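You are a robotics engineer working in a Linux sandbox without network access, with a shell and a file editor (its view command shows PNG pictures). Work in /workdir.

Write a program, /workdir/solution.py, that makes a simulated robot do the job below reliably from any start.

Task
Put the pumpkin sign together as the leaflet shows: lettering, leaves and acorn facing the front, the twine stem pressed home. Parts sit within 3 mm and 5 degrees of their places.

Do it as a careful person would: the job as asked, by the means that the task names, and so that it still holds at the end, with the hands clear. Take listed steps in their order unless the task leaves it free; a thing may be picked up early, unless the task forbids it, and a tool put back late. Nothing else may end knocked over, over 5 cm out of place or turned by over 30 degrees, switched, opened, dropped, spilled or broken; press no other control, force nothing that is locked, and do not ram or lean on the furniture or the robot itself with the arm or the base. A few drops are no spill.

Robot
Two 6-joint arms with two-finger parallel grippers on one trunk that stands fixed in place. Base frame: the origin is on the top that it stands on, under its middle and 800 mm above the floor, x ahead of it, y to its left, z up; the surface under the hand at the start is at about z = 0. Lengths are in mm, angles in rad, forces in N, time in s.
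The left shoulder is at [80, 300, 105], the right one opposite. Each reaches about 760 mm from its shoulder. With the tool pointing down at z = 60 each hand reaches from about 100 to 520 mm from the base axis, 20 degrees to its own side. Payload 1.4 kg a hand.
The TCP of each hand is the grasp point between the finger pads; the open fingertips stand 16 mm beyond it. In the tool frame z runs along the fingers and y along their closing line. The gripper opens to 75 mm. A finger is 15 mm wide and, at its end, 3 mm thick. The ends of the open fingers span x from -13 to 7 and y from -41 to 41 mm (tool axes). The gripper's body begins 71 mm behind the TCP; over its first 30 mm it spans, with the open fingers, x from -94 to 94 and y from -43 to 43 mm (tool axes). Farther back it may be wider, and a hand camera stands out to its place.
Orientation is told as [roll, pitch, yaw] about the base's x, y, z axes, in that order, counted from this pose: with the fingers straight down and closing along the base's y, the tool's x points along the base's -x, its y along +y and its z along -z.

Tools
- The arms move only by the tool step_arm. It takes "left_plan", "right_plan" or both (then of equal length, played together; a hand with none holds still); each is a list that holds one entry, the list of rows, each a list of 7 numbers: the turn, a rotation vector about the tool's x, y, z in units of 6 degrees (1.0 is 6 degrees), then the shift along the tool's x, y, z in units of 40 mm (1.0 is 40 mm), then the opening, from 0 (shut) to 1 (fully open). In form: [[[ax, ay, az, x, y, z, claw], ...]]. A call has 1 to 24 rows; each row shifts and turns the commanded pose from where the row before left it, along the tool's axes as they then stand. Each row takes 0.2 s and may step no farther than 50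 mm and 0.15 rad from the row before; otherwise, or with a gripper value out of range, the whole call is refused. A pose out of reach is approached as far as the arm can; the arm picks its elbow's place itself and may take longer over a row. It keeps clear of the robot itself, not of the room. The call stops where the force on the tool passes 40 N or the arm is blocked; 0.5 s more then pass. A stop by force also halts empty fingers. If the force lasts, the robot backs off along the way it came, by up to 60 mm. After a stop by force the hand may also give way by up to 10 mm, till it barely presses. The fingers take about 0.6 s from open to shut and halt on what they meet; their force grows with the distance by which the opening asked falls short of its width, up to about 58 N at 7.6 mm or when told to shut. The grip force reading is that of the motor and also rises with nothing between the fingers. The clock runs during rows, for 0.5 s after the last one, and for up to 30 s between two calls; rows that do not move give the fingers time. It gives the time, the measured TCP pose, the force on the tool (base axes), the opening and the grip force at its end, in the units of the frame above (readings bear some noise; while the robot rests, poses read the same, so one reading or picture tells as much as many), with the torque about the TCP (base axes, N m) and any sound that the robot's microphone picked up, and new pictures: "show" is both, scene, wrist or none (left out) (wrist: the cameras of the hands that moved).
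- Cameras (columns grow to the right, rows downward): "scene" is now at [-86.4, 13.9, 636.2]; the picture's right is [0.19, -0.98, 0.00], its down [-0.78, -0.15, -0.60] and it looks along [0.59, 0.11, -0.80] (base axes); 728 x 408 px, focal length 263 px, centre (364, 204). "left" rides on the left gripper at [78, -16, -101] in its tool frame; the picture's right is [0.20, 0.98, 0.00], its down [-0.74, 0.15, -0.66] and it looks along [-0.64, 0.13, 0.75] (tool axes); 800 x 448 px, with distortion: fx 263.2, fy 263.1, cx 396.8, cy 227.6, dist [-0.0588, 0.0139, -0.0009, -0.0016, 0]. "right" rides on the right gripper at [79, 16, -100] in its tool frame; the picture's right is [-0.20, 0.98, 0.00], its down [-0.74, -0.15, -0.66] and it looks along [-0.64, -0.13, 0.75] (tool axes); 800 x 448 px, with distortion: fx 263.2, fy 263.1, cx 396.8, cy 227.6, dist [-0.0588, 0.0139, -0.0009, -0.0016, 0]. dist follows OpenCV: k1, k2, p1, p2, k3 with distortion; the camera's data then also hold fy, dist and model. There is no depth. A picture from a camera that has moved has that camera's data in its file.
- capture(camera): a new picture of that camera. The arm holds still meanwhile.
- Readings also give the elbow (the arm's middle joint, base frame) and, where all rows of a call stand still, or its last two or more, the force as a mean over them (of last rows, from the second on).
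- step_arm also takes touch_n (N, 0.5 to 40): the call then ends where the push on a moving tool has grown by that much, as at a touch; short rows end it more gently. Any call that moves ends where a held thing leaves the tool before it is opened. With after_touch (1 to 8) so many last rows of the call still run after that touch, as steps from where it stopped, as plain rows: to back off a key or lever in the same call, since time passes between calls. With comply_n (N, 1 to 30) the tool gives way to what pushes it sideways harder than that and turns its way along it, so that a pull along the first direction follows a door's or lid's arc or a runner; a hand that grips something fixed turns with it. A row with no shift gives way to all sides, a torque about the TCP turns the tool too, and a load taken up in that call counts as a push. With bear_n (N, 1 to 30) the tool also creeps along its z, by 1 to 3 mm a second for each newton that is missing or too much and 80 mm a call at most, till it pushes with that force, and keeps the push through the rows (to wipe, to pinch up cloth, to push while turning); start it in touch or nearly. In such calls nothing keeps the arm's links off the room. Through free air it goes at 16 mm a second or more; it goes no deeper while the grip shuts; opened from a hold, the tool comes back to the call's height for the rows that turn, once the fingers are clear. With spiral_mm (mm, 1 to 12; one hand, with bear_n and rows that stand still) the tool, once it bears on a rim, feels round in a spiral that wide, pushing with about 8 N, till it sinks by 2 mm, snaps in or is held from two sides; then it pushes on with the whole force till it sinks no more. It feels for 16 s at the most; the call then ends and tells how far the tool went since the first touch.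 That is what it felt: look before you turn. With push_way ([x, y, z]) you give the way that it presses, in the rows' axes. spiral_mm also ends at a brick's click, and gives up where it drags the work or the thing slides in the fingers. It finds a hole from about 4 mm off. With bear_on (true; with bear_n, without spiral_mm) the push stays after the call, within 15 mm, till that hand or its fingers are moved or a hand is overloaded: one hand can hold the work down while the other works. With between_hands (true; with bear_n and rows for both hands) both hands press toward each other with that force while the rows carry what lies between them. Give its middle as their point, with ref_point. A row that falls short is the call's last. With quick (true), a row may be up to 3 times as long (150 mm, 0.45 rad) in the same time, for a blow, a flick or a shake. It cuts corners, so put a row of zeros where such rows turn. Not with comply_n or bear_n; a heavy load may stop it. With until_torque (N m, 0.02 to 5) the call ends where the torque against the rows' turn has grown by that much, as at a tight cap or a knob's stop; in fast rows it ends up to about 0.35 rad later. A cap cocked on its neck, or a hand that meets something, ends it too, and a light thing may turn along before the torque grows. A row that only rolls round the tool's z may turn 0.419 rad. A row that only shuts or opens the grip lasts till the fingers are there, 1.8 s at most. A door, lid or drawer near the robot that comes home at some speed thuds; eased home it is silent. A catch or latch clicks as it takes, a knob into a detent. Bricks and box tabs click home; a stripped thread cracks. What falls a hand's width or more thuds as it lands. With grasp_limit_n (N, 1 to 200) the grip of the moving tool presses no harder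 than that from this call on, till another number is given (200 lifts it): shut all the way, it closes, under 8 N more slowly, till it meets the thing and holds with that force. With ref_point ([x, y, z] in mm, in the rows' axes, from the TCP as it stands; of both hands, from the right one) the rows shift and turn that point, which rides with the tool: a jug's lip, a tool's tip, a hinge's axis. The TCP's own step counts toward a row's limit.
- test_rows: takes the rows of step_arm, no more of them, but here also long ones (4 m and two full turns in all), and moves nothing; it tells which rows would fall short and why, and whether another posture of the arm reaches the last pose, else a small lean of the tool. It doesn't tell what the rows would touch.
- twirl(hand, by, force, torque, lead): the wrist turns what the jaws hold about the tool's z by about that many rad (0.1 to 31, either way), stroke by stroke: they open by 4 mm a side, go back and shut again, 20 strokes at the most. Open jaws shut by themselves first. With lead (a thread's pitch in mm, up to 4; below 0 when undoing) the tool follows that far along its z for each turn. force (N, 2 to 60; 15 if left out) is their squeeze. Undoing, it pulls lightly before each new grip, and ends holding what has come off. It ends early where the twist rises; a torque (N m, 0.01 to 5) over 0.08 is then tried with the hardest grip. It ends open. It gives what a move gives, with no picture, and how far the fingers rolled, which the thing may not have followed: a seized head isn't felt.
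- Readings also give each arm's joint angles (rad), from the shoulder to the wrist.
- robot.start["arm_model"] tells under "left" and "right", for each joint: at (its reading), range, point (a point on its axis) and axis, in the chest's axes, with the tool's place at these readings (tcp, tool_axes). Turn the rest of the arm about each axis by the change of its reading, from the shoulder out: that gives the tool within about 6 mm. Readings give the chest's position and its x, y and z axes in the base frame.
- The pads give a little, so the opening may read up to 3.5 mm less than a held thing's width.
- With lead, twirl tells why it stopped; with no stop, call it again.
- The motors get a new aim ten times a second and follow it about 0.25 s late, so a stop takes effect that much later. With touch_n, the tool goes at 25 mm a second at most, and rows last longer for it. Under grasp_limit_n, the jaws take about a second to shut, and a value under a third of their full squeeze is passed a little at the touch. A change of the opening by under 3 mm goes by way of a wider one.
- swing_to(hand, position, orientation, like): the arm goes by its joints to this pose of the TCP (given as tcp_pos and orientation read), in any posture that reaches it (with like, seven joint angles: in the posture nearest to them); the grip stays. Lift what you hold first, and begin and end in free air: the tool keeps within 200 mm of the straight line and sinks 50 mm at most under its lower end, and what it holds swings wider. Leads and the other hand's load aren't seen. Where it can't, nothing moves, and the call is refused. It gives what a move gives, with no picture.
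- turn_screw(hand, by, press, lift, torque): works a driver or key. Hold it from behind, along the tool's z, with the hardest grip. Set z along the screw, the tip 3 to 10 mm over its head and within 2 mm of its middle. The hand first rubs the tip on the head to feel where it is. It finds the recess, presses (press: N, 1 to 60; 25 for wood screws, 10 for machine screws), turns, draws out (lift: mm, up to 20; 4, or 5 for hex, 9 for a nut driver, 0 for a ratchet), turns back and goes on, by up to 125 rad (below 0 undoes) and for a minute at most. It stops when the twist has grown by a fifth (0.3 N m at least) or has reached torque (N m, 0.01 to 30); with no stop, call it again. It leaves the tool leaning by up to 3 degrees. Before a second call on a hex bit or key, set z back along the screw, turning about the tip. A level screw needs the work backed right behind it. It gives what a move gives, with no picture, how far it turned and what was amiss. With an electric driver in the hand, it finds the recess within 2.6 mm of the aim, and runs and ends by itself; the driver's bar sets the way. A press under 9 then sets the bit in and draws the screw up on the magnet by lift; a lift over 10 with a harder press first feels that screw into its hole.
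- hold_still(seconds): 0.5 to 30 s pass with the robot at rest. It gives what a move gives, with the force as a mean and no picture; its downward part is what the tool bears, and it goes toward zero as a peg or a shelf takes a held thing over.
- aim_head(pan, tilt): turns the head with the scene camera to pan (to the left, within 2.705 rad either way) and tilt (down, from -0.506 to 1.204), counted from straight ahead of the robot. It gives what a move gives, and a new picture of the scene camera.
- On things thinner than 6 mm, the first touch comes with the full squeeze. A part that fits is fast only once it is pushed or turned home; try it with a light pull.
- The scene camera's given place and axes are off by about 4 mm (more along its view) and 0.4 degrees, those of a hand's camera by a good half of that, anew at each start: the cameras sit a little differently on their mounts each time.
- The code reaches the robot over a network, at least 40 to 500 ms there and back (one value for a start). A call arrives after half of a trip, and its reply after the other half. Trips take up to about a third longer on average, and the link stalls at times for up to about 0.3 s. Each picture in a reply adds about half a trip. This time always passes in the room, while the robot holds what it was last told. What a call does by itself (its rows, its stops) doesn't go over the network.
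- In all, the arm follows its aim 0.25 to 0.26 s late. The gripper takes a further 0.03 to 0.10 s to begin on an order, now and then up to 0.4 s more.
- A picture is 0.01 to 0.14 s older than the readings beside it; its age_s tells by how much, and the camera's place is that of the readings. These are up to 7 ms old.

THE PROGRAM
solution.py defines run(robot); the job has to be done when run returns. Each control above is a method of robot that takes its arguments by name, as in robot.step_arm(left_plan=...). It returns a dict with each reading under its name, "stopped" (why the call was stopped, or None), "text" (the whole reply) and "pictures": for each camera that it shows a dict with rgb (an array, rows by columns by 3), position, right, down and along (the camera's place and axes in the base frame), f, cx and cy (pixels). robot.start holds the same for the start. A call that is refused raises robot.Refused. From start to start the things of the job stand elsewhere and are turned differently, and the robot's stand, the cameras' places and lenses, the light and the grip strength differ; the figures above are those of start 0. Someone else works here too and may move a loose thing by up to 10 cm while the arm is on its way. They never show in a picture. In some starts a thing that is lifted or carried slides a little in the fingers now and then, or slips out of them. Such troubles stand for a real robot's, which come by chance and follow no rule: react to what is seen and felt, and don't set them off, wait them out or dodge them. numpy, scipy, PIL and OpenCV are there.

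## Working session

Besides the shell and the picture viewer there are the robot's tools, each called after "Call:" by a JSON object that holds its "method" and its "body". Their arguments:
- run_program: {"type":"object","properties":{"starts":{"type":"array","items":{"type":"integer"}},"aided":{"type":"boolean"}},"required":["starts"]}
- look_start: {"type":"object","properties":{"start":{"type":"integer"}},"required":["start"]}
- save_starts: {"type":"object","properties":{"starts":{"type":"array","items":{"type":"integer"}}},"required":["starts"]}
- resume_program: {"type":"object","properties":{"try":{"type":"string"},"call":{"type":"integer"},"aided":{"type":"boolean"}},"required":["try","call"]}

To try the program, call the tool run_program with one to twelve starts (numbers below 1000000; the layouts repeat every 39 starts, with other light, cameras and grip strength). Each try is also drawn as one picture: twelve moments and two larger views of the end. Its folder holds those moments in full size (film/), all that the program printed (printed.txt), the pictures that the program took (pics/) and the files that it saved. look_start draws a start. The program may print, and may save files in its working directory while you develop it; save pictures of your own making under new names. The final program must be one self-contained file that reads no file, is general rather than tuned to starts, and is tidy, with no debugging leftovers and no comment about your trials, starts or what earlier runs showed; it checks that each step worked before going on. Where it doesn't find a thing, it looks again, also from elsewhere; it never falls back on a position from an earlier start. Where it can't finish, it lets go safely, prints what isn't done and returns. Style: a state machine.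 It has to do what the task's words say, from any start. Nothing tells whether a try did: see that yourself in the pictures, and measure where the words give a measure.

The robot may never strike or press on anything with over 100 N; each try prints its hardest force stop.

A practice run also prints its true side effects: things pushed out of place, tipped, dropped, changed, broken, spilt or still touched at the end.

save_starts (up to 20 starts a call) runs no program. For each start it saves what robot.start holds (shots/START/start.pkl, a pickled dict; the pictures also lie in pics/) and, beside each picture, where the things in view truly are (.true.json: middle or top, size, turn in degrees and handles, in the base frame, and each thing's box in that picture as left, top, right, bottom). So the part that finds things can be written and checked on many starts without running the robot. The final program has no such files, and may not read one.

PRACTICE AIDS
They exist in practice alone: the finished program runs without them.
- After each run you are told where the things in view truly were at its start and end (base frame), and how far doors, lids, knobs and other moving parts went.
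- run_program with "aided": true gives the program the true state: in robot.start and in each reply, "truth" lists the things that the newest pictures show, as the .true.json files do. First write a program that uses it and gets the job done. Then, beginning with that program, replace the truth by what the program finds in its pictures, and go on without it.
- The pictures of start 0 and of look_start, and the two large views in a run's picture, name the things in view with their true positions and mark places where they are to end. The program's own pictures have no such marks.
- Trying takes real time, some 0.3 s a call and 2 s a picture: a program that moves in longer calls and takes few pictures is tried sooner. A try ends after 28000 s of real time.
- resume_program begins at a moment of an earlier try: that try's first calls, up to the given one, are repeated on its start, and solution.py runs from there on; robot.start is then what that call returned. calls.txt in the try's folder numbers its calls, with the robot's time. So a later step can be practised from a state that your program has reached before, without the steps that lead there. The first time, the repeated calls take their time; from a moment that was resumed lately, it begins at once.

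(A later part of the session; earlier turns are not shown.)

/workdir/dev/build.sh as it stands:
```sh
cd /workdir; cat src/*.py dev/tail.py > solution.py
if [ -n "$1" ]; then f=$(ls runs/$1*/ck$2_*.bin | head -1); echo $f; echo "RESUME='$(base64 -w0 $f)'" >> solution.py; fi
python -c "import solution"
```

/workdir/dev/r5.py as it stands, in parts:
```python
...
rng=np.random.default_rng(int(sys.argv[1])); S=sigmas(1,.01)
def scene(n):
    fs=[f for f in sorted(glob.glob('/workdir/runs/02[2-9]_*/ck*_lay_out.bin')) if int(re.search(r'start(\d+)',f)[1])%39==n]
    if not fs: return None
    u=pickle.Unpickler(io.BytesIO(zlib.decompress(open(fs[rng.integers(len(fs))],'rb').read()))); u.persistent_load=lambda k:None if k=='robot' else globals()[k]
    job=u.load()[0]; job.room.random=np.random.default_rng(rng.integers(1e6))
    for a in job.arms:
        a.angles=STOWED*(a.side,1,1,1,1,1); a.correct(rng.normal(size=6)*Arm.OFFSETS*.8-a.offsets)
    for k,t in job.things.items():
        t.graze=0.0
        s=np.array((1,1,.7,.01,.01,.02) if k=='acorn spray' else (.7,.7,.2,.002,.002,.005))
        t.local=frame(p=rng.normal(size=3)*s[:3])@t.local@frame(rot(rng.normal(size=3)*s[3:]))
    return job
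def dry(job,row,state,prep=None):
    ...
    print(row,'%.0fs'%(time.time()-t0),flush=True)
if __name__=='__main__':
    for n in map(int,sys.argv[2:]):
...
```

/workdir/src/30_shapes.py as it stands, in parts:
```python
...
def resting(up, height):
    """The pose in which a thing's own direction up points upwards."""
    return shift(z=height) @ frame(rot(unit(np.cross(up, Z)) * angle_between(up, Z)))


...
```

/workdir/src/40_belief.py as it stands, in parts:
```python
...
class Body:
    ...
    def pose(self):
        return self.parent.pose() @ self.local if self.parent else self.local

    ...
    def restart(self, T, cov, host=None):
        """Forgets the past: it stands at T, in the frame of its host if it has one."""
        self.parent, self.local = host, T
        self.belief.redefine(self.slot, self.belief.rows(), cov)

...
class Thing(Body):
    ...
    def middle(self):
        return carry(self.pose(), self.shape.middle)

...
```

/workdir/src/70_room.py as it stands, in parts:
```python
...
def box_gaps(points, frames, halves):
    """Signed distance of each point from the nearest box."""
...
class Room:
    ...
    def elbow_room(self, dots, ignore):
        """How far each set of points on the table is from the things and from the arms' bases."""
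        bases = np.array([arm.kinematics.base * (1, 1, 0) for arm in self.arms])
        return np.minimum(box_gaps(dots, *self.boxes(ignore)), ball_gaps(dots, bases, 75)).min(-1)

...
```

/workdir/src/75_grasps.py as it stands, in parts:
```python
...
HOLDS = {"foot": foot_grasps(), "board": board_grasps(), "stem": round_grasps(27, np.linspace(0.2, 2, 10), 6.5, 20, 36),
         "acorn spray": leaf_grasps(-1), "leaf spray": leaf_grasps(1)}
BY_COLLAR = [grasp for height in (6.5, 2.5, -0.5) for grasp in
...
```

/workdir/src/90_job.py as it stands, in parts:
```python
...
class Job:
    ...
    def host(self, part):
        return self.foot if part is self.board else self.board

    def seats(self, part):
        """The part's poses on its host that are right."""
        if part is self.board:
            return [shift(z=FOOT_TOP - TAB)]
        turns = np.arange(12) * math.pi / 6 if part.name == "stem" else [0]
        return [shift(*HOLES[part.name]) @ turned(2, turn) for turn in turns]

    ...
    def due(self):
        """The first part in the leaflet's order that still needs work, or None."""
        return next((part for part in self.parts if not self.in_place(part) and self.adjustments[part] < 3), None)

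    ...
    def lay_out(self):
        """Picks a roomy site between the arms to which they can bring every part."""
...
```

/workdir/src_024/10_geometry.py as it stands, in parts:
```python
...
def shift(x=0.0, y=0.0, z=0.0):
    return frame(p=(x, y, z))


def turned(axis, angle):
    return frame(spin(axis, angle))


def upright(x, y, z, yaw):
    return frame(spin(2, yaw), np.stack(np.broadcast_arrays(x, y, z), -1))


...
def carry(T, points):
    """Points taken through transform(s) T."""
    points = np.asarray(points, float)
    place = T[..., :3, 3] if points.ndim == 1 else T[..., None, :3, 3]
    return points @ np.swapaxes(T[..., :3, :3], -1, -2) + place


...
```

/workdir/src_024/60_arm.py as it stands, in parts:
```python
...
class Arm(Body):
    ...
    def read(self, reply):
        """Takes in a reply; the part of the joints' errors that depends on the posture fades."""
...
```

```bash
cd /workdir && sh dev/build.sh && cp -r src src_026 && cat > dev/r6.py <<'EOF'
# random drops: r6.py seed count
exec(open('/workdir/dev/r5.py').read().split("if __name__")[0])
ST={'acorn spray':[resting((-0.64, 0.71, 0.3), 9),resting((0.34, 0.85, 0.41), 11),resting((0, -1, -0.16), 9.7)],'stem':[shift(z=11.6)@turned(0,1.635)],
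    'leaf spray':[resting((0,1,-.12),7),resting((0,-1,-.12),7)]}
for _ in range(int(sys.argv[2])):
    n=int(rng.integers(36)); job=scene(n); job.lay_out(); name=list(ST)[rng.integers(3)]; part=job.things[name]
    for p in job.parts:
        if p is part: break
        p.restart(job.site,S) if p is job.foot else p.restart(job.seats(p)[0],S,job.host(p))
    while True:
        T=ST[name][rng.integers(len(ST[name]))]; T=shift(z=-carry(T,part.shape.points)[:,2].min())@T
        T=upright(rng.uniform(100,480),rng.uniform(-250,220),0,rng.uniform(-3.14,3.14))@T; d=carry(T,part.shape.dots)
        g=job.room.elbow_room(d,(part,))
        if 0<g<40: break
    part.restart(T,S); job.parts_=job.parts
    near=min((box_gaps(d,t.pose()@t.shape.boxes,t.shape.halves).min(),k) for k,t in job.things.items() if t is not part)[1]
    keep=job.parts.index(part)+1; due=job.due; job.due=lambda:(lambda p:p if p is part else None)(due())
    dry(job,'%d %d,%d drop %s (%d %d) gap %.0f %s'%(n,*job.site[:2,3],name[:2],*part.middle()[:2],g,near),job.choose)
EOF
nohup python dev/r6.py 1 90 > /tmp/r6_1.txt 2>&1 &
```

```text
(no output)
```

Call:
{"method": "run_program", "body": {"starts": [153,154,155,175,190,189,166,176,171,162,181,160]}}

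```text
start 153: the program ran to its end; ended at 1060 s after 500 calls; force stops 0; side effects: none; picture: runs/026_start153/film.png
truly, at the start (base frame, mm): slotted sign foot middle [338.0, 255.0, 16.0], turned -27.0 degrees; pumpkin-shaped sign board middle [308.0, 476.0, 87.0], turned -97.0 degrees; acorn spray middle [496.0, -96.0, 16.0], turned -20.0 degrees; leaf spray middle [248.0, 25.0, 51.0], turned -76.0 degrees; twine stem middle [341.0, 104.0, 39.0], turned 14.0 degrees; fabric maple leaf middle [447.0, -337.0, 0.0], its own corners [[452.0, -381.0, 0.0], [479.0, -307.0, 0.0], [438.0, -288.0, 0.0], [408.0, -368.0, 0.0]], 100% lying open; fabric maple leaf middle [332.0, -301.0, 0.0], its own corners [[334.0, -345.0, 0.0], [366.0, -272.0, 0.0], [326.0, -251.0, 0.0], [292.0, -330.0, 0.0]], 100% lying open; fabric maple leaf middle [402.0, -202.0, 0.0], its own corners [[419.0, -242.0, 0.0], [423.0, -164.0, 0.0], [379.0, -158.0, 0.0], [374.0, -243.0, 0.0]], 100% lying open; fabric maple leaf middle [517.0, -235.0, 0.0], its own corners [[538.0, -274.0, 0.0], [535.0, -195.0, 0.0], [490.0, -194.0, 0.0], [493.0, -279.0, 0.0]], 100% lying open; fabric maple leaf middle [265.0, -213.0, 0.0], its own corners [[306.0, -199.0, 0.0], [228.0, -189.0, 0.0], [219.0, -233.0, 0.0], [304.0, -244.0, 0.0]], 100% lying open; sign leaflet middle [579.0, 206.0, 133.0], turned -88.0 degrees; fabric maple leaf middle [259.0, -408.0, 0.0], its own corners [[302.0, -409.0, 0.0], [233.0, -372.0, 0.0], [209.0, -410.0, 0.0], [285.0, -450.0, 0.0]], 100% lying open; fabric maple leaf middle [565.0, -369.0, 0.0], its own corners [[532.0, -340.0, 0.0], [562.0, -413.0, 0.0], [605.0, -398.0, 0.0], [572.0, -319.0, 0.0]], 100% lying open; sign rest middle [308.0, 477.0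, 14.0], turned -97.0 degrees; large pine cone middle [625.0, -184.0, 31.0], turned 0.0 degrees; large pine cone middle [655.0, -350.0, 35.0], turned 140.0 degrees
truly, at the end (base frame, mm): slotted sign foot middle [129.0, -2.0, 16.0], turned -90.0 degrees; pumpkin-shaped sign board middle [129.0, -3.0, 92.0], turned -90.0 degrees; acorn spray middle [121.0, 54.0, 198.0], turned -90.0 degrees; leaf spray middle [128.0, -58.0, 198.0], turned -90.0 degrees; twine stem middle [129.0, -2.0, 178.0], turned 10.0 degrees; fabric maple leaf middle [259.0, -408.0, 0.0], its own corners [[302.0, -409.0, 0.0], [233.0, -372.0, 0.0], [209.0, -410.0, 0.0], [285.0, -450.0, 0.0]], 100% lying open; sign rest middle [309.0, 477.0, 14.0], turned -97.0 degrees; fabric maple leaf middle [332.0, -301.0, 0.0], its own corners [[334.0, -345.0, 0.0], [366.0, -272.0, 0.0], [326.0, -251.0, 0.0], [292.0, -330.0, 0.0]], 100% lying open; fabric maple leaf middle [265.0, -213.0, 0.0], its own corners [[306.0, -199.0, 0.0], [228.0, -189.0, 0.0], [219.0, -233.0, 0.0], [304.0, -244.0, 0.0]], 100% lying open; fabric maple leaf middle [447.0, -337.0, 0.0], its own corners [[452.0, -381.0, 0.0], [479.0, -307.0, 0.0], [438.0, -288.0, 0.0], [408.0, -368.0, 0.0]], 100% lying open; fabric maple leaf middle [402.0, -202.0, 0.0], its own corners [[419.0, -242.0, 0.0], [423.0, -164.0, 0.0], [379.0, -158.0, 0.0], [374.0, -243.0, 0.0]], 100% lying open
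truly, parts that move: middle bench drawer slides from 0 (shut) to 360 (open) mm: 0 at the start, 0 to 0 on the way, 0 at the end; lantern door turns from 0 (shut) to 120 (open) degrees: 0 at the start, 0 to 0 on the way, 0 at the end; right bench drawer slides from 0 (shut) to 360 (open) mm: 0 at the start, 0 to 0 on the way, 0 at the end
The sign is put together.
real 2560 cpu 320 {'aim_head': 3, 'step_arm': 1032, 'hold_still': 167, 'capture': 394}

start 154: the program ran to its end; ended at 806 s after 454 calls; force stops 0; side effects: none; picture: runs/026_start154/film.png
truly, at the start (base frame, mm): slotted sign foot middle [239.0, 218.0, 16.0], turned 22.0 degrees; pumpkin-shaped sign board middle [307.0, 446.0, 87.0], turned -101.0 degrees; acorn spray middle [157.0, -62.0, 16.0], turned -91.0 degrees; leaf spray middle [300.0, 3.0, 51.0], turned -87.0 degrees; twine stem middle [385.0, 138.0, 10.0], turned 178.0 degrees; fabric maple leaf middle [447.0, -337.0, 0.0], its own corners [[452.0, -381.0, 0.0], [479.0, -307.0, 0.0], [438.0, -288.0, 0.0], [408.0, -368.0, 0.0]], 100% lying open; fabric maple leaf middle [332.0, -301.0, 0.0], its own corners [[334.0, -345.0, 0.0], [366.0, -272.0, 0.0], [326.0, -251.0, 0.0], [292.0, -330.0, 0.0]], 100% lying open; fabric maple leaf middle [402.0, -202.0, 0.0], its own corners [[419.0, -242.0, 0.0], [423.0, -164.0, 0.0], [379.0, -158.0, 0.0], [374.0, -243.0, 0.0]], 100% lying open; fabric maple leaf middle [517.0, -235.0, 0.0], its own corners [[538.0, -274.0, 0.0], [535.0, -195.0, 0.0], [490.0, -194.0, 0.0], [493.0, -279.0, 0.0]], 100% lying open; fabric maple leaf middle [265.0, -213.0, 0.0], its own corners [[306.0, -199.0, 0.0], [228.0, -189.0, 0.0], [219.0, -233.0, 0.0], [304.0, -244.0, 0.0]],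 100% lying open; sign leaflet middle [583.0, 219.0, 133.0], turned -90.0 degrees; sign rest middle [307.0, 446.0, 14.0], turned -101.0 degrees; fabric maple leaf middle [259.0, -408.0, 0.0], its own corners [[302.0, -409.0, 0.0], [233.0, -372.0, 0.0], [209.0, -410.0, 0.0], [285.0, -450.0, 0.0]], 100% lying open; fabric maple leaf middle [565.0, -369.0, 0.0], its own corners [[532.0, -340.0, 0.0], [562.0, -413.0, 0.0], [605.0, -398.0, 0.0], [572.0, -319.0, 0.0]], 100% lying open; large pine cone middle [625.0, -184.0, 31.0], turned 0.0 degrees; large pine cone middle [655.0, -350.0, 35.0], turned 140.0 degrees
truly, at the end (base frame, mm): slotted sign foot middle [191.0, 0.0, 16.0], turned -90.0 degrees; pumpkin-shaped sign board middle [191.0, -1.0, 92.0], turned -90.0 degrees; acorn spray middle [183.0, 55.0, 198.0], turned -90.0 degrees; leaf spray middle [191.0, -56.0, 198.0], turned -90.0 degrees; twine stem middle [191.0, 0.0, 178.0], turned 77.0 degrees; fabric maple leaf middle [259.0, -408.0, 0.0], its own corners [[302.0, -409.0, 0.0], [233.0, -372.0, 0.0], [209.0, -410.0, 0.0], [285.0, -450.0, 0.0]], 100% lying open; sign rest middle [307.0, 446.0, 14.0], turned -101.0 degrees; fabric maple leaf middle [332.0, -301.0, 0.0], its own corners [[334.0, -345.0, 0.0], [366.0, -272.0, 0.0], [326.0, -251.0, 0.0], [292.0, -330.0, 0.0]], 100% lying open; fabric maple leaf middle [265.0, -213.0, 0.0], its own corners [[306.0, -199.0, 0.0], [228.0, -189.0, 0.0], [219.0, -233.0, 0.0], [304.0, -244.0, 0.0]], 100% lying open; fabric maple leaf middle [447.0, -337.0, 0.0], its own corners [[452.0, -381.0, 0.0], [479.0, -307.0, 0.0], [438.0, -288.0, 0.0], [408.0, -368.0, 0.0]], 100% lying open; fabric maple leaf middle [402.0, -202.0, 0.0], its own corners [[419.0, -242.0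, 0.0], [423.0, -164.0, 0.0], [379.0, -158.0, 0.0], [374.0, -243.0, 0.0]], 100% lying open
truly, parts that move: lantern door turns from 0 (shut) to 120 (open) degrees: 0 at the start, 0 to 0 on the way, 0 at the end; middle bench drawer slides from 0 (shut) to 360 (open) mm: 0 at the start, 0 to 0 on the way, 0 at the end; right bench drawer slides from 0 (shut) to 360 (open) mm: 0 at the start, 0 to 0 on the way, 0 at the end
The sign is put together.
real 1890 cpu 201 {'aim_head': 2, 'step_arm': 731, 'hold_still': 127, 'capture': 340}

start 155: the program ran to its end; ended at 665 s after 433 calls; force stops 0; side effects: none; picture: runs/026_start155/film.png
truly, at the start (base frame, mm): slotted sign foot middle [242.0, 216.0, 16.0], turned 74.0 degrees; pumpkin-shaped sign board middle [308.0, 460.0, 87.0], turned -64.0 degrees; acorn spray middle [179.0, -112.0, 16.0], turned -113.0 degrees; leaf spray middle [280.0, -5.0, 51.0], turned -90.0 degrees; twine stem middle [390.0, 50.0, 39.0], turned 0.0 degrees; fabric maple leaf middle [447.0, -337.0, 0.0], its own corners [[452.0, -381.0, 0.0], [479.0, -307.0, 0.0], [438.0, -288.0, 0.0], [408.0, -368.0, 0.0]], 100% lying open; fabric maple leaf middle [332.0, -301.0, 0.0], its own corners [[334.0, -345.0, 0.0], [366.0, -272.0, 0.0], [326.0, -251.0, 0.0], [292.0, -330.0, 0.0]], 100% lying open; fabric maple leaf middle [402.0, -202.0, 0.0], its own corners [[419.0, -242.0, 0.0], [423.0, -164.0, 0.0], [379.0, -158.0, 0.0], [374.0, -243.0, 0.0]], 100% lying open; sign leaflet middle [555.0, 273.0, 133.0], turned -88.0 degrees; fabric maple leaf middle [517.0, -235.0, 0.0], its own corners [[538.0, -274.0, 0.0], [535.0, -195.0, 0.0], [490.0, -194.0, 0.0], [493.0, -279.0, 0.0]], 100% lying open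; fabric maple leaf middle [265.0, -213.0, 0.0], its own corners [[306.0, -199.0, 0.0], [228.0, -189.0, 0.0], [219.0, -233.0, 0.0], [304.0, -244.0, 0.0]], 100% lying open; sign rest middle [308.0, 460.0, 14.0], turned -64.0 degrees; fabric maple leaf middle [259.0, -408.0, 0.0], its own corners [[302.0, -409.0, 0.0], [233.0, -372.0, 0.0], [209.0, -410.0, 0.0], [285.0, -450.0, 0.0]], 100% lying open; fabric maple leaf middle [565.0, -369.0, 0.0], its own corners [[532.0, -340.0, 0.0], [562.0, -413.0, 0.0], [605.0, -398.0, 0.0], [572.0, -319.0, 0.0]], 100% lying open; large pine cone middle [625.0, -184.0, 31.0], turned 0.0 degrees; large pine cone middle [655.0, -350.0, 35.0], turned 140.0 degrees
truly, at the end (base frame, mm): slotted sign foot middle [173.0, 20.0, 16.0], turned 90.0 degrees; pumpkin-shaped sign board middle [173.0, 19.0, 92.0], turned -90.0 degrees; acorn spray middle [165.0, 75.0, 198.0], turned -90.0 degrees; leaf spray middle [173.0, -36.0, 198.0], turned -90.0 degrees; twine stem middle [173.0, 20.0, 178.0], turned -35.0 degrees; sign rest middle [308.0, 460.0, 14.0], turned -64.0 degrees; fabric maple leaf middle [259.0, -408.0, 0.0], its own corners [[302.0, -409.0, 0.0], [233.0, -372.0, 0.0], [209.0, -410.0, 0.0], [285.0, -450.0, 0.0]], 100% lying open; fabric maple leaf middle [332.0, -301.0, 0.0], its own corners [[334.0, -345.0, 0.0], [366.0, -272.0, 0.0], [326.0, -251.0, 0.0], [292.0, -330.0, 0.0]], 100% lying open; fabric maple leaf middle [265.0, -213.0, 0.0], its own corners [[306.0, -199.0, 0.0], [228.0, -189.0, 0.0], [219.0, -233.0, 0.0], [304.0, -244.0, 0.0]], 100% lying open; fabric maple leaf middle [447.0, -337.0, 0.0], its own corners [[452.0, -381.0, 0.0], [479.0, -307.0, 0.0], [438.0, -288.0, 0.0], [408.0, -368.0, 0.0]], 100%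 lying open; mini pumpkin middle [330.0, 695.0, 36.0], turned -5.0 degrees; sign leaflet middle [555.0, 273.0, 133.0], turned -88.0 degrees
truly, parts that move: lantern door turns from 0 (shut) to 120 (open) degrees: 0 at the start, 0 to 0 on the way, 0 at the end
The sign is put together.
real 1606 cpu 172 {'aim_head': 3, 'step_arm': 577, 'hold_still': 106, 'capture': 295}

start 175: the program ran to its end; ended at 1255 s after 932 calls; force stops 0; side effects: none; picture: runs/026_start175/film.png
truly, at the start (base frame, mm): slotted sign foot middle [212.0, 188.0, 16.0], turned 124.0 degrees; pumpkin-shaped sign board middle [286.0, 437.0, 87.0], turned -92.0 degrees; acorn spray middle [113.0, -41.0, 16.0], turned -55.0 degrees; leaf spray middle [230.0, -55.0, 51.0], turned -90.0 degrees; twine stem middle [340.0, 0.0, 39.0], turned 0.0 degrees; fabric maple leaf middle [352.0, -252.0, 0.0], its own corners [[369.0, -292.0, 0.0], [373.0, -214.0, 0.0], [329.0, -208.0, 0.0], [324.0, -293.0, 0.0]], 100% lying open; fabric maple leaf middle [467.0, -285.0, 0.0], its own corners [[488.0, -324.0, 0.0], [485.0, -245.0, 0.0], [440.0, -244.0, 0.0], [443.0, -329.0, 0.0]], 100% lying open; fabric maple leaf middle [397.0, -387.0, 0.0], its own corners [[402.0, -431.0, 0.0], [429.0, -357.0, 0.0], [388.0, -338.0, 0.0], [358.0, -418.0, 0.0]], 100% lying open; fabric maple leaf middle [282.0, -351.0, 0.0], its own corners [[284.0, -395.0, 0.0], [316.0, -322.0, 0.0], [276.0, -301.0, 0.0], [242.0, -380.0, 0.0]], 100% lying open; sign leaflet middle [504.0, 138.0, 133.0], turned -90.0 degrees; sign rest middle [286.0, 437.0, 14.0], turned -92.0 degrees; fabric maple leaf middle [515.0, -419.0, 0.0], its own corners [[482.0, -390.0, 0.0], [512.0, -463.0, 0.0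], [555.0, -448.0, 0.0], [522.0, -369.0, 0.0]], 100% lying open; large pine cone middle [575.0, -234.0, 31.0], turned 0.0 degrees; fabric maple leaf middle [215.0, -263.0, 0.0], its own corners [[256.0, -249.0, 0.0], [178.0, -239.0, 0.0], [169.0, -283.0, 0.0], [254.0, -294.0, 0.0]], 100% lying open; large pine cone middle [620.0, -306.0, 33.0], turned 70.0 degrees; large pine cone middle [605.0, -400.0, 35.0], turned 140.0 degrees
truly, at the end (base frame, mm): slotted sign foot middle [128.0, 99.0, 16.0], turned 90.0 degrees; pumpkin-shaped sign board middle [128.0, 98.0, 92.0], turned -90.0 degrees; acorn spray middle [120.0, 153.0, 198.0], turned -90.0 degrees; leaf spray middle [128.0, 42.0, 198.0], turned -90.0 degrees; twine stem middle [128.0, 98.0, 178.0], turned 92.0 degrees; sign rest middle [286.0, 437.0, 14.0], turned -92.0 degrees; fabric maple leaf middle [209.0, -458.0, 0.0], its own corners [[252.0, -459.0, 0.0], [183.0, -422.0, 0.0], [159.0, -460.0, 0.0], [235.0, -500.0, 0.0]], 100% lying open; fabric maple leaf middle [282.0, -351.0, 0.0], its own corners [[284.0, -395.0, 0.0], [316.0, -322.0, 0.0], [276.0, -301.0, 0.0], [242.0, -380.0, 0.0]], 100% lying open; fabric maple leaf middle [215.0, -263.0, 0.0], its own corners [[256.0, -249.0, 0.0], [178.0, -239.0, 0.0], [169.0, -283.0, 0.0], [254.0, -294.0, 0.0]], 100% lying open; fabric maple leaf middle [397.0, -387.0, 0.0], its own corners [[402.0, -431.0, 0.0], [429.0, -357.0, 0.0], [388.0, -338.0, 0.0], [358.0, -418.0, 0.0]], 100% lying open; mini pumpkin middle [280.0, 645.0, 36.0], turned -5.0 degrees; fabric maple leaf middle [352.0, -252.0, 0.0], its own corners [[369.0, -292.0, 0.0], [373.0, -214.0, 0.0], [329.0, -208.0, 0.0], [324.0, -293.0, 0.0]], 100% lying open; tall foam gourd middle [270.0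, 717.0, 75.0], turned -76.0 degrees; wooden crate middle [250.0, 710.0, 55.0], turned 0.0 degrees; fabric maple leaf middle [467.0, -285.0, 0.0], its own corners [[488.0, -324.0, 0.0], [485.0, -245.0, 0.0], [440.0, -244.0, 0.0], [443.0, -329.0, 0.0]], 100% lying open
truly, parts that move: middle bench drawer slides from 0 (shut) to 360 (open) mm: 0 at the start, 0 to 0 on the way, 0 at the end; right bench drawer slides from 0 (shut) to 360 (open) mm: 0 at the start, 0 to 0 on the way, 0 at the end; lantern door turns from 0 (shut) to 120 (open) degrees: 0 at the start, 0 to 0 on the way, 0 at the end
the board does not go in
the acorn spray is not where it was
the acorn spray or the board is not where it should be
The sign is put together.
real 2774 cpu 290 {'aim_head': 2, 'step_arm': 1223, 'hold_still': 203, 'capture': 555, 'swing_to': 14}

start 190: the program ran to its end; ended at 831 s after 538 calls; force stops 0; side effects: none; picture: runs/026_start190/film.png
truly, at the start (base frame, mm): slotted sign foot middle [230.0, -92.0, 16.0], turned 135.0 degrees; pumpkin-shaped sign board middle [339.0, 152.0, 87.0], turned -112.0 degrees; acorn spray middle [533.0, -378.0, 16.0], turned 170.0 degrees; leaf spray middle [264.0, -298.0, 51.0], turned -88.0 degrees; twine stem middle [429.0, -153.0, 11.0], turned -2.0 degrees; sign trimmings board middle [324.0, -296.0, 13.0], turned -88.0 degrees; mini pumpkin middle [330.0, 395.0, 36.0], turned -5.0 degrees; mini pumpkin middle [267.0, 380.0, 36.0], turned 118.0 degrees; sign rest middle [339.0, 152.0, 14.0], turned -112.0 degrees; mini pumpkin middle [540.0, 395.0, 36.0], turned 141.0 degrees; tall foam gourd middle [320.0, 467.0, 75.0], turned -76.0 degrees; wooden crate middle [300.0, 460.0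, 55.0], turned 0.0 degrees; wooden crate middle [510.0, 460.0, 55.0], turned 0.0 degrees; tall foam gourd middle [530.0, 467.0, 75.0], turned 134.0 degrees; fabric maple leaf middle [402.0, -502.0, 0.0], its own corners [[419.0, -542.0, 0.0], [423.0, -464.0, 0.0], [379.0, -458.0, 0.0], [374.0, -543.0, 0.0]], 100% lying open; sign leaflet middle [559.0, -96.0, 133.0], turned -92.0 degrees
truly, at the end (base frame, mm): slotted sign foot middle [175.0, 3.0, 16.0], turned -91.0 degrees; pumpkin-shaped sign board middle [175.0, 2.0, 92.0], turned -91.0 degrees; acorn spray middle [168.0, 58.0, 198.0], turned -91.0 degrees; leaf spray middle [174.0, -53.0, 198.0], turned -91.0 degrees; twine stem middle [175.0, 2.0, 178.0], turned -44.0 degrees; tall foam gourd middle [320.0, 467.0, 75.0], turned -76.0 degrees; wooden crate middle [300.0, 460.0, 55.0], turned 0.0 degrees; mini pumpkin middle [267.0, 380.0, 36.0], turned 118.0 degrees; mini pumpkin middle [330.0, 395.0, 36.0], turned -5.0 degrees; fabric maple leaf middle [265.0, -513.0, 0.0], its own corners [[306.0, -499.0, 0.0], [228.0, -489.0, 0.0], [219.0, -533.0, 0.0], [304.0, -544.0, 0.0]], 100% lying open; sign trimmings board middle [324.0, -296.0, 13.0], turned -88.0 degrees; fabric maple leaf middle [402.0, -502.0, 0.0], its own corners [[419.0, -542.0, 0.0], [423.0, -464.0, 0.0], [379.0, -458.0, 0.0], [374.0, -543.0, 0.0]], 100% lying open; fabric maple leaf middle [332.0, -601.0, 0.0], its own corners [[334.0, -645.0, 0.0], [366.0, -572.0, 0.0], [326.0, -551.0, 0.0], [292.0, -630.0, 0.0]], 100% lying open; mini pumpkin middle [477.0, 380.0, 36.0], turned -47.0 degrees; tall foam gourd middle [490.0, 542.0, 76.0], turned 39.0 degrees; wooden crate middle [510.0, 460.0, 55.0], turned 0.0 degrees
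truly, parts that move: lantern door turns from 0 (shut) to 120 (open) degrees: 0 at the start, 0 to 0 on the way, 0 at the end; middle bench drawer slides from 0 (shut) to 360 (open) mm: 0 at the start, 0 to 0 on the way, 0 at the end
The sign is put together.
real 1930 cpu 181 {'aim_head': 3, 'step_arm': 810, 'hold_still': 139, 'capture': 364}

start 189: the program ran to its end; ended at 877 s after 447 calls; force stops 0; side effects: none; picture: runs/026_start189/film.png
truly, at the start (base frame, mm): slotted sign foot middle [167.0, -101.0, 16.0], turned -27.0 degrees; pumpkin-shaped sign board middle [285.0, 128.0, 87.0], turned -83.0 degrees; acorn spray middle [409.0, -394.0, 31.0], turned -149.0 degrees; leaf spray middle [243.0, -341.0, 51.0], turned -79.0 degrees; twine stem middle [341.0, -266.0, 39.0], turned 11.0 degrees; mini pumpkin middle [427.0, 380.0, 36.0], turned -47.0 degrees; sign trimmings board middle [302.0, -330.0, 13.0], turned -79.0 degrees; mini pumpkin middle [490.0, 395.0, 36.0], turned 141.0 degrees; mini pumpkin middle [280.0, 395.0, 36.0], turned -5.0 degrees; wooden crate middle [460.0, 460.0, 55.0], turned 0.0 degrees; tall foam gourd middle [480.0, 467.0, 75.0], turned 134.0 degrees; tall foam gourd middle [270.0, 467.0, 75.0], turned -76.0 degrees; sign rest middle [285.0, 128.0, 14.0], turned -83.0 degrees; short battery candle middle [610.0, 330.0, 50.0], turned 0.0 degrees; wooden crate middle [250.0, 460.0, 55.0], turned 0.0 degrees; fabric maple leaf middle [352.0, -502.0, 0.0], its own corners [[369.0, -542.0, 0.0], [373.0, -464.0, 0.0], [329.0, -458.0, 0.0], [324.0, -543.0, 0.0]], 100% lying open
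truly, at the end (base frame, mm): slotted sign foot middle [163.0, 1.0, 16.0], turned -90.0 degrees; pumpkin-shaped sign board middle [163.0, 1.0, 92.0], turned -91.0 degrees; acorn spray middle [156.0, 56.0, 198.0], turned -91.0 degrees; leaf spray middle [162.0, -55.0, 198.0], turned -90.0 degrees; twine stem middle [163.0, 1.0, 178.0], turned 107.0 degrees; tall foam gourd middle [270.0, 467.0, 75.0], turned -76.0 degrees; wooden crate middle [250.0, 460.0, 55.0], turned 0.0 degrees; mini pumpkin middle [217.0, 380.0, 36.0], turned 118.0 degrees; mini pumpkin middle [280.0, 395.0, 36.0], turned -5.0 degrees; sign trimmings board middle [302.0, -330.0, 13.0], turned -79.0 degrees; fabric maple leaf middle [215.0, -513.0, 0.0], its own corners [[256.0, -499.0, 0.0], [178.0, -489.0, 0.0], [169.0, -533.0, 0.0], [254.0, -544.0, 0.0]], 100% lying open; mini pumpkin middle [427.0, 380.0, 36.0], turned -47.0 degrees; tall foam gourd middle [440.0, 542.0, 76.0], turned 38.0 degrees; tall foam gourd middle [480.0, 467.0, 75.0], turned 134.0 degrees; wooden crate middle [460.0, 460.0, 55.0], turned 0.0 degrees; fabric maple leaf middle [352.0, -502.0, 0.0], its own corners [[369.0, -542.0, 0.0], [373.0, -464.0, 0.0], [329.0, -458.0, 0.0], [324.0, -543.0, 0.0]], 100% lying open
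truly, parts that move: lantern door turns from 0 (shut) to 120 (open) degrees: 0 at the start, 0 to 0 on the way, 0 at the end
The sign is put together.
real 2323 cpu 314 {'aim_head': 2, 'step_arm': 847, 'hold_still': 154, 'capture': 372}

start 166: the program ran to its end; ended at 1015 s after 533 calls; force stops 0; side effects: none; picture: runs/026_start166/film.png
truly, at the start (base frame, mm): slotted sign foot middle [219.0, 136.0, 16.0], turned -67.0 degrees; pumpkin-shaped sign board middle [337.0, 365.0, 87.0], turned -84.0 degrees; acorn spray middle [355.0, 106.0, 16.0], turned -27.0 degrees; leaf spray middle [273.0, -96.0, 51.0], turned -76.0 degrees; twine stem middle [367.0, -17.0, 39.0], turned 14.0 degrees; fabric maple leaf middle [402.0, -302.0, 0.0], its own corners [[419.0, -342.0, 0.0], [423.0, -264.0, 0.0], [379.0, -258.0, 0.0], [374.0, -343.0, 0.0]], 100% lying open; sign rest middle [337.0, 366.0, 14.0], turned -84.0 degrees; fabric maple leaf middle [517.0, -335.0, 0.0], its own corners [[538.0, -374.0, 0.0], [535.0, -295.0, 0.0], [490.0, -294.0, 0.0], [493.0, -379.0, 0.0]], 100% lying open; fabric maple leaf middle [332.0, -401.0, 0.0], its own corners [[334.0, -445.0, 0.0], [366.0, -372.0, 0.0], [326.0, -351.0, 0.0], [292.0, -430.0, 0.0]], 100% lying open; fabric maple leaf middle [265.0, -313.0, 0.0], its own corners [[306.0, -299.0, 0.0], [228.0, -289.0, 0.0], [219.0, -333.0, 0.0], [304.0, -344.0, 0.0]], 100% lying open; fabric maple leaf middle [447.0, -437.0, 0.0], its own corners [[452.0, -481.0, 0.0], [479.0, -407.0, 0.0], [438.0, -388.0, 0.0], [408.0, -468.0, 0.0]], 100% lying open; sign leaflet middle [591.0, 155.0, 133.0], turned -90.0 degrees; large pine cone middle [625.0, -284.0, 31.0], turned 0.0 degrees; sign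 trimmings board middle [332.0, -82.0, 13.0], turned -76.0 degrees; fabric maple leaf middle [565.0, -469.0, 0.0], its own corners [[532.0, -440.0, 0.0], [562.0, -513.0, 0.0], [605.0, -498.0, 0.0], [572.0, -419.0, 0.0]], 100% lying open; fabric maple leaf middle [259.0, -508.0, 0.0], its own corners [[302.0, -509.0, 0.0], [233.0, -472.0, 0.0], [209.0, -510.0, 0.0], [285.0, -550.0, 0.0]], 100% lying open
truly, at the end (base frame, mm): slotted sign foot middle [152.0, 0.0, 16.0], turned -90.0 degrees; pumpkin-shaped sign board middle [153.0, 0.0, 92.0], turned -90.0 degrees; acorn spray middle [145.0, 56.0, 198.0], turned -90.0 degrees; leaf spray middle [153.0, -56.0, 198.0], turned -90.0 degrees; twine stem middle [153.0, 0.0, 178.0], turned 109.0 degrees; sign rest middle [337.0, 366.0, 14.0], turned -84.0 degrees; fabric maple leaf middle [332.0, -401.0, 0.0], its own corners [[334.0, -445.0, 0.0], [366.0, -372.0, 0.0], [326.0, -351.0, 0.0], [292.0, -430.0, 0.0]], 100% lying open; fabric maple leaf middle [259.0, -508.0, 0.0], its own corners [[302.0, -509.0, 0.0], [233.0, -472.0, 0.0], [209.0, -510.0, 0.0], [285.0, -550.0, 0.0]], 100% lying open; fabric maple leaf middle [265.0, -313.0, 0.0], its own corners [[306.0, -299.0, 0.0], [228.0, -289.0, 0.0], [219.0, -333.0, 0.0], [304.0, -344.0, 0.0]], 100% lying open; mini pumpkin middle [330.0, 595.0, 36.0], turned -5.0 degrees; tall foam gourd middle [320.0, 667.0, 75.0], turned -76.0 degrees; wooden crate middle [300.0, 660.0, 55.0], turned 0.0 degrees; fabric maple leaf middle [402.0, -302.0, 0.0], its own corners [[419.0, -342.0, 0.0], [423.0, -264.0, 0.0], [379.0, -258.0, 0.0], [374.0, -343.0, 0.0]], 100% lying open; fabric maple leaf middle [447.0, -437.0, 0.0], its own corners [[452.0, -481.0, 0.0], [479.0, -407.0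, 0.0], [438.0, -388.0, 0.0], [408.0, -468.0, 0.0]], 100% lying open
truly, parts that move: middle bench drawer slides from 0 (shut) to 360 (open) mm: 0 at the start, 0 to 0 on the way, 0 at the end; right bench drawer slides from 0 (shut) to 360 (open) mm: 0 at the start, 0 to 0 on the way, 0 at the end; lantern door turns from 0 (shut) to 120 (open) degrees: 0 at the start, 0 to 0 on the way, 0 at the end
something is in the way of the left hand
something is in the way of the left hand
something is in the way of the left hand
something is in the way of the left hand
something is in the way of the left hand
The sign is put together.
real 2461 cpu 277 {'aim_head': 3, 'step_arm': 979, 'hold_still': 181, 'capture': 427, 'swing_to': 17}

start 176: the program ran to its end; ended at 920 s after 527 calls; force stops 0; side effects: none; picture: runs/026_start176/film.png
truly, at the start (base frame, mm): slotted sign foot middle [253.0, 217.0, 16.0], turned 123.0 degrees; pumpkin-shaped sign board middle [300.0, 482.0, 87.0], turned -75.0 degrees; acorn spray middle [595.0, -120.0, 16.0], turned 21.0 degrees; leaf spray middle [244.0, -21.0, 51.0], turned -80.0 degrees; twine stem middle [343.0, 52.0, 39.0], turned 10.0 degrees; fabric maple leaf middle [447.0, -337.0, 0.0], its own corners [[452.0, -381.0, 0.0], [479.0, -307.0, 0.0], [438.0, -288.0, 0.0], [408.0, -368.0, 0.0]], 100% lying open; fabric maple leaf middle [332.0, -301.0, 0.0], its own corners [[334.0, -345.0, 0.0], [366.0, -272.0, 0.0], [326.0, -251.0, 0.0], [292.0, -330.0, 0.0]], 100% lying open; fabric maple leaf middle [402.0, -202.0, 0.0], its own corners [[419.0, -242.0, 0.0], [423.0, -164.0, 0.0], [379.0, -158.0, 0.0], [374.0, -243.0, 0.0]], 100% lying open; sign leaflet middle [558.0, 240.0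, 133.0], turned -82.0 degrees; fabric maple leaf middle [517.0, -235.0, 0.0], its own corners [[538.0, -274.0, 0.0], [535.0, -195.0, 0.0], [490.0, -194.0, 0.0], [493.0, -279.0, 0.0]], 100% lying open; fabric maple leaf middle [265.0, -213.0, 0.0], its own corners [[306.0, -199.0, 0.0], [228.0, -189.0, 0.0], [219.0, -233.0, 0.0], [304.0, -244.0, 0.0]], 100% lying open; fabric maple leaf middle [259.0, -408.0, 0.0], its own corners [[302.0, -409.0, 0.0], [233.0, -372.0, 0.0], [209.0, -410.0, 0.0], [285.0, -450.0, 0.0]], 100% lying open; fabric maple leaf middle [565.0, -369.0, 0.0], its own corners [[532.0, -340.0, 0.0], [562.0, -413.0, 0.0], [605.0, -398.0, 0.0], [572.0, -319.0, 0.0]], 100% lying open; sign rest middle [300.0, 482.0, 14.0], turned -75.0 degrees; large pine cone middle [625.0, -184.0, 31.0], turned 0.0 degrees; large pine cone middle [655.0, -350.0, 35.0], turned 140.0 degrees
truly, at the end (base frame, mm): slotted sign foot middle [133.0, 49.0, 16.0], turned 90.0 degrees; pumpkin-shaped sign board middle [133.0, 49.0, 92.0], turned -90.0 degrees; acorn spray middle [126.0, 105.0, 198.0], turned -90.0 degrees; leaf spray middle [134.0, -7.0, 198.0], turned -90.0 degrees; twine stem middle [133.0, 49.0, 178.0], turned 6.0 degrees; fabric maple leaf middle [259.0, -408.0, 0.0], its own corners [[302.0, -409.0, 0.0], [233.0, -372.0, 0.0], [209.0, -410.0, 0.0], [285.0, -450.0, 0.0]], 100% lying open; sign rest middle [300.0, 482.0, 14.0], turned -75.0 degrees; fabric maple leaf middle [332.0, -301.0, 0.0], its own corners [[334.0, -345.0, 0.0], [366.0, -272.0, 0.0], [326.0, -251.0, 0.0], [292.0, -330.0, 0.0]], 100% lying open; fabric maple leaf middle [265.0, -213.0, 0.0], its own corners [[306.0, -199.0, 0.0], [228.0, -189.0, 0.0], [219.0, -233.0, 0.0],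 [304.0, -244.0, 0.0]], 100% lying open; fabric maple leaf middle [447.0, -337.0, 0.0], its own corners [[452.0, -381.0, 0.0], [479.0, -307.0, 0.0], [438.0, -288.0, 0.0], [408.0, -368.0, 0.0]], 100% lying open; fabric maple leaf middle [402.0, -202.0, 0.0], its own corners [[419.0, -242.0, 0.0], [423.0, -164.0, 0.0], [379.0, -158.0, 0.0], [374.0, -243.0, 0.0]], 100% lying open
truly, parts that move: middle bench drawer slides from 0 (shut) to 360 (open) mm: 0 at the start, 0 to 0 on the way, 0 at the end; right bench drawer slides from 0 (shut) to 360 (open) mm: 0 at the start, 0 to 0 on the way, 0 at the end; lantern door turns from 0 (shut) to 120 (open) degrees: 0 at the start, 0 to 0 on the way, 0 at the end
the acorn spray is not where it was
The sign is put together.
real 2352 cpu 288 {'aim_head': 3, 'step_arm': 907, 'hold_still': 157, 'capture': 390, 'swing_to': 3}

start 171: the program ran to its end; ended at 1028 s after 534 calls; force stops 0; side effects: none; picture: runs/026_start171/film.png
truly, at the start (base frame, mm): slotted sign foot middle [235.0, 8.0, 16.0], turned 178.0 degrees; pumpkin-shaped sign board middle [317.0, 234.0, 87.0], turned -103.0 degrees; acorn spray middle [238.0, -121.0, 16.0], turned 34.0 degrees; leaf spray middle [274.0, -253.0, 51.0], turned -94.0 degrees; twine stem middle [497.0, -205.0, 10.0], turned -95.0 degrees; sign trimmings board middle [334.0, -258.0, 13.0], turned -94.0 degrees; sign rest middle [317.0, 234.0, 14.0], turned -103.0 degrees; mini pumpkin middle [330.0, 445.0, 36.0], turned -5.0 degrees; fabric maple leaf middle [402.0, -452.0, 0.0], its own corners [[419.0, -492.0, 0.0], [423.0, -414.0, 0.0], [379.0, -408.0, 0.0], [374.0, -493.0, 0.0]], 100% lying open; mini pumpkin middle [267.0, 430.0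, 36.0], turned 118.0 degrees; mini pumpkin middle [540.0, 445.0, 36.0], turned 141.0 degrees; tall foam gourd middle [320.0, 517.0, 75.0], turned -76.0 degrees; fabric maple leaf middle [265.0, -463.0, 0.0], its own corners [[306.0, -449.0, 0.0], [228.0, -439.0, 0.0], [219.0, -483.0, 0.0], [304.0, -494.0, 0.0]], 100% lying open; wooden crate middle [300.0, 510.0, 55.0], turned 0.0 degrees; fabric maple leaf middle [517.0, -485.0, 0.0], its own corners [[538.0, -524.0, 0.0], [535.0, -445.0, 0.0], [490.0, -444.0, 0.0], [493.0, -529.0, 0.0]], 100% lying open; wooden crate middle [510.0, 510.0, 55.0], turned 0.0 degrees
truly, at the end (base frame, mm): slotted sign foot middle [219.0, 17.0, 16.0], turned 90.0 degrees; pumpkin-shaped sign board middle [219.0, 16.0, 92.0], turned -90.0 degrees; acorn spray middle [211.0, 72.0, 198.0], turned -90.0 degrees; leaf spray middle [220.0, -39.0, 198.0], turned -89.0 degrees; twine stem middle [219.0, 16.0, 178.0], turned -74.0 degrees; tall foam gourd middle [320.0, 517.0, 75.0], turned -76.0 degrees; mini pumpkin middle [267.0, 430.0, 36.0], turned 118.0 degrees; wooden crate middle [300.0, 510.0, 55.0], turned 0.0 degrees; mini pumpkin middle [330.0, 445.0, 36.0], turned -5.0 degrees; fabric maple leaf middle [265.0, -463.0, 0.0], its own corners [[306.0, -449.0, 0.0], [228.0, -439.0, 0.0], [219.0, -483.0, 0.0], [304.0, -494.0, 0.0]], 100% lying open; sign rest middle [317.0, 235.0, 14.0], turned -103.0 degrees; fabric maple leaf middle [332.0, -551.0, 0.0], its own corners [[334.0, -595.0, 0.0], [366.0, -522.0, 0.0], [326.0, -501.0, 0.0], [292.0, -580.0, 0.0]], 100% lying open; sign trimmings board middle [334.0, -258.0, 13.0], turned -94.0 degrees; fabric maple leaf middle [402.0, -452.0, 0.0], its own corners [[419.0, -492.0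, 0.0], [423.0, -414.0, 0.0], [379.0, -408.0, 0.0], [374.0, -493.0, 0.0]], 100% lying open; mini pumpkin middle [477.0, 430.0, 36.0], turned -47.0 degrees; tall foam gourd middle [490.0, 592.0, 76.0], turned 39.0 degrees
truly, parts that move: lantern door turns from 0 (shut) to 120 (open) degrees: 0 at the start, 0 to 0 on the way, 0 at the end; middle bench drawer slides from 0 (shut) to 360 (open) mm: 0 at the start, 0 to 0 on the way, 0 at the end
The sign is put together.
real 2494 cpu 284 {'aim_head': 3, 'step_arm': 1011, 'hold_still': 179, 'capture': 405}

start 162: the program ran to its end; ended at 969 s after 561 calls; force stops 0; side effects: none; picture: runs/026_start162/film.png
truly, at the start (base frame, mm): slotted sign foot middle [212.0, -158.0, 16.0], turned -117.0 degrees; pumpkin-shaped sign board middle [282.0, 69.0, 87.0], turned -96.0 degrees; acorn spray middle [368.0, -228.0, 11.0], turned 61.0 degrees; twine stem middle [391.0, -248.0, 10.0], turned -42.0 degrees; mini pumpkin middle [427.0, 330.0, 36.0], turned -47.0 degrees; mini pumpkin middle [490.0, 345.0, 36.0], turned 141.0 degrees; wooden crate middle [460.0, 410.0, 55.0], turned 0.0 degrees; mini pumpkin middle [280.0, 345.0, 36.0], turned -5.0 degrees; tall foam gourd middle [480.0, 417.0, 75.0], turned 134.0 degrees; sign trimmings board middle [293.0, -381.0, 13.0], turned -82.0 degrees; tall foam gourd middle [270.0, 417.0, 75.0], turned -76.0 degrees; sign leaflet middle [520.0, -136.0, 133.0], turned -89.0 degrees; wooden crate middle [250.0, 410.0, 55.0], turned 0.0 degrees; mini pumpkin middle [217.0, 330.0, 36.0], turned 118.0 degrees; tall foam gourd middle [440.0, 492.0, 76.0], turned 39.0 degrees; short battery candle middle [610.0, 280.0, 50.0], turned 0.0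 degrees
truly, at the end (base frame, mm): slotted sign foot middle [142.0, 1.0, 16.0], turned -90.0 degrees; pumpkin-shaped sign board middle [142.0, 0.0, 92.0], turned -90.0 degrees; acorn spray middle [134.0, 56.0, 198.0], turned -90.0 degrees; leaf spray middle [142.0, -55.0, 198.0], turned -90.0 degrees; twine stem middle [142.0, 0.0, 178.0], turned -17.0 degrees; tall foam gourd middle [270.0, 417.0, 75.0], turned -76.0 degrees; wooden crate middle [250.0, 410.0, 55.0], turned 0.0 degrees; mini pumpkin middle [217.0, 330.0, 36.0], turned 118.0 degrees; mini pumpkin middle [280.0, 345.0, 36.0], turned -5.0 degrees; sign trimmings board middle [293.0, -381.0, 13.0], turned -81.0 degrees; fabric maple leaf middle [215.0, -563.0, 0.0], its own corners [[256.0, -549.0, 0.0], [178.0, -539.0, 0.0], [169.0, -583.0, 0.0], [254.0, -594.0, 0.0]], 100% lying open; tall foam gourd middle [440.0, 492.0, 76.0], turned 39.0 degrees; fabric maple leaf middle [352.0, -552.0, 0.0], its own corners [[369.0, -592.0, 0.0], [373.0, -514.0, 0.0], [329.0, -508.0, 0.0], [324.0, -593.0, 0.0]], 100% lying open; tall foam gourd middle [480.0, 417.0, 75.0], turned 134.0 degrees; mini pumpkin middle [427.0, 330.0, 36.0], turned -47.0 degrees; wooden crate middle [460.0, 410.0, 55.0], turned 0.0 degrees
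truly, parts that move: lantern door turns from 0 (shut) to 120 (open) degrees: 0 at the start, 0 to 0 on the way, 0 at the end
the foot has moved
there is no way to pick up the stem
The sign is put together.
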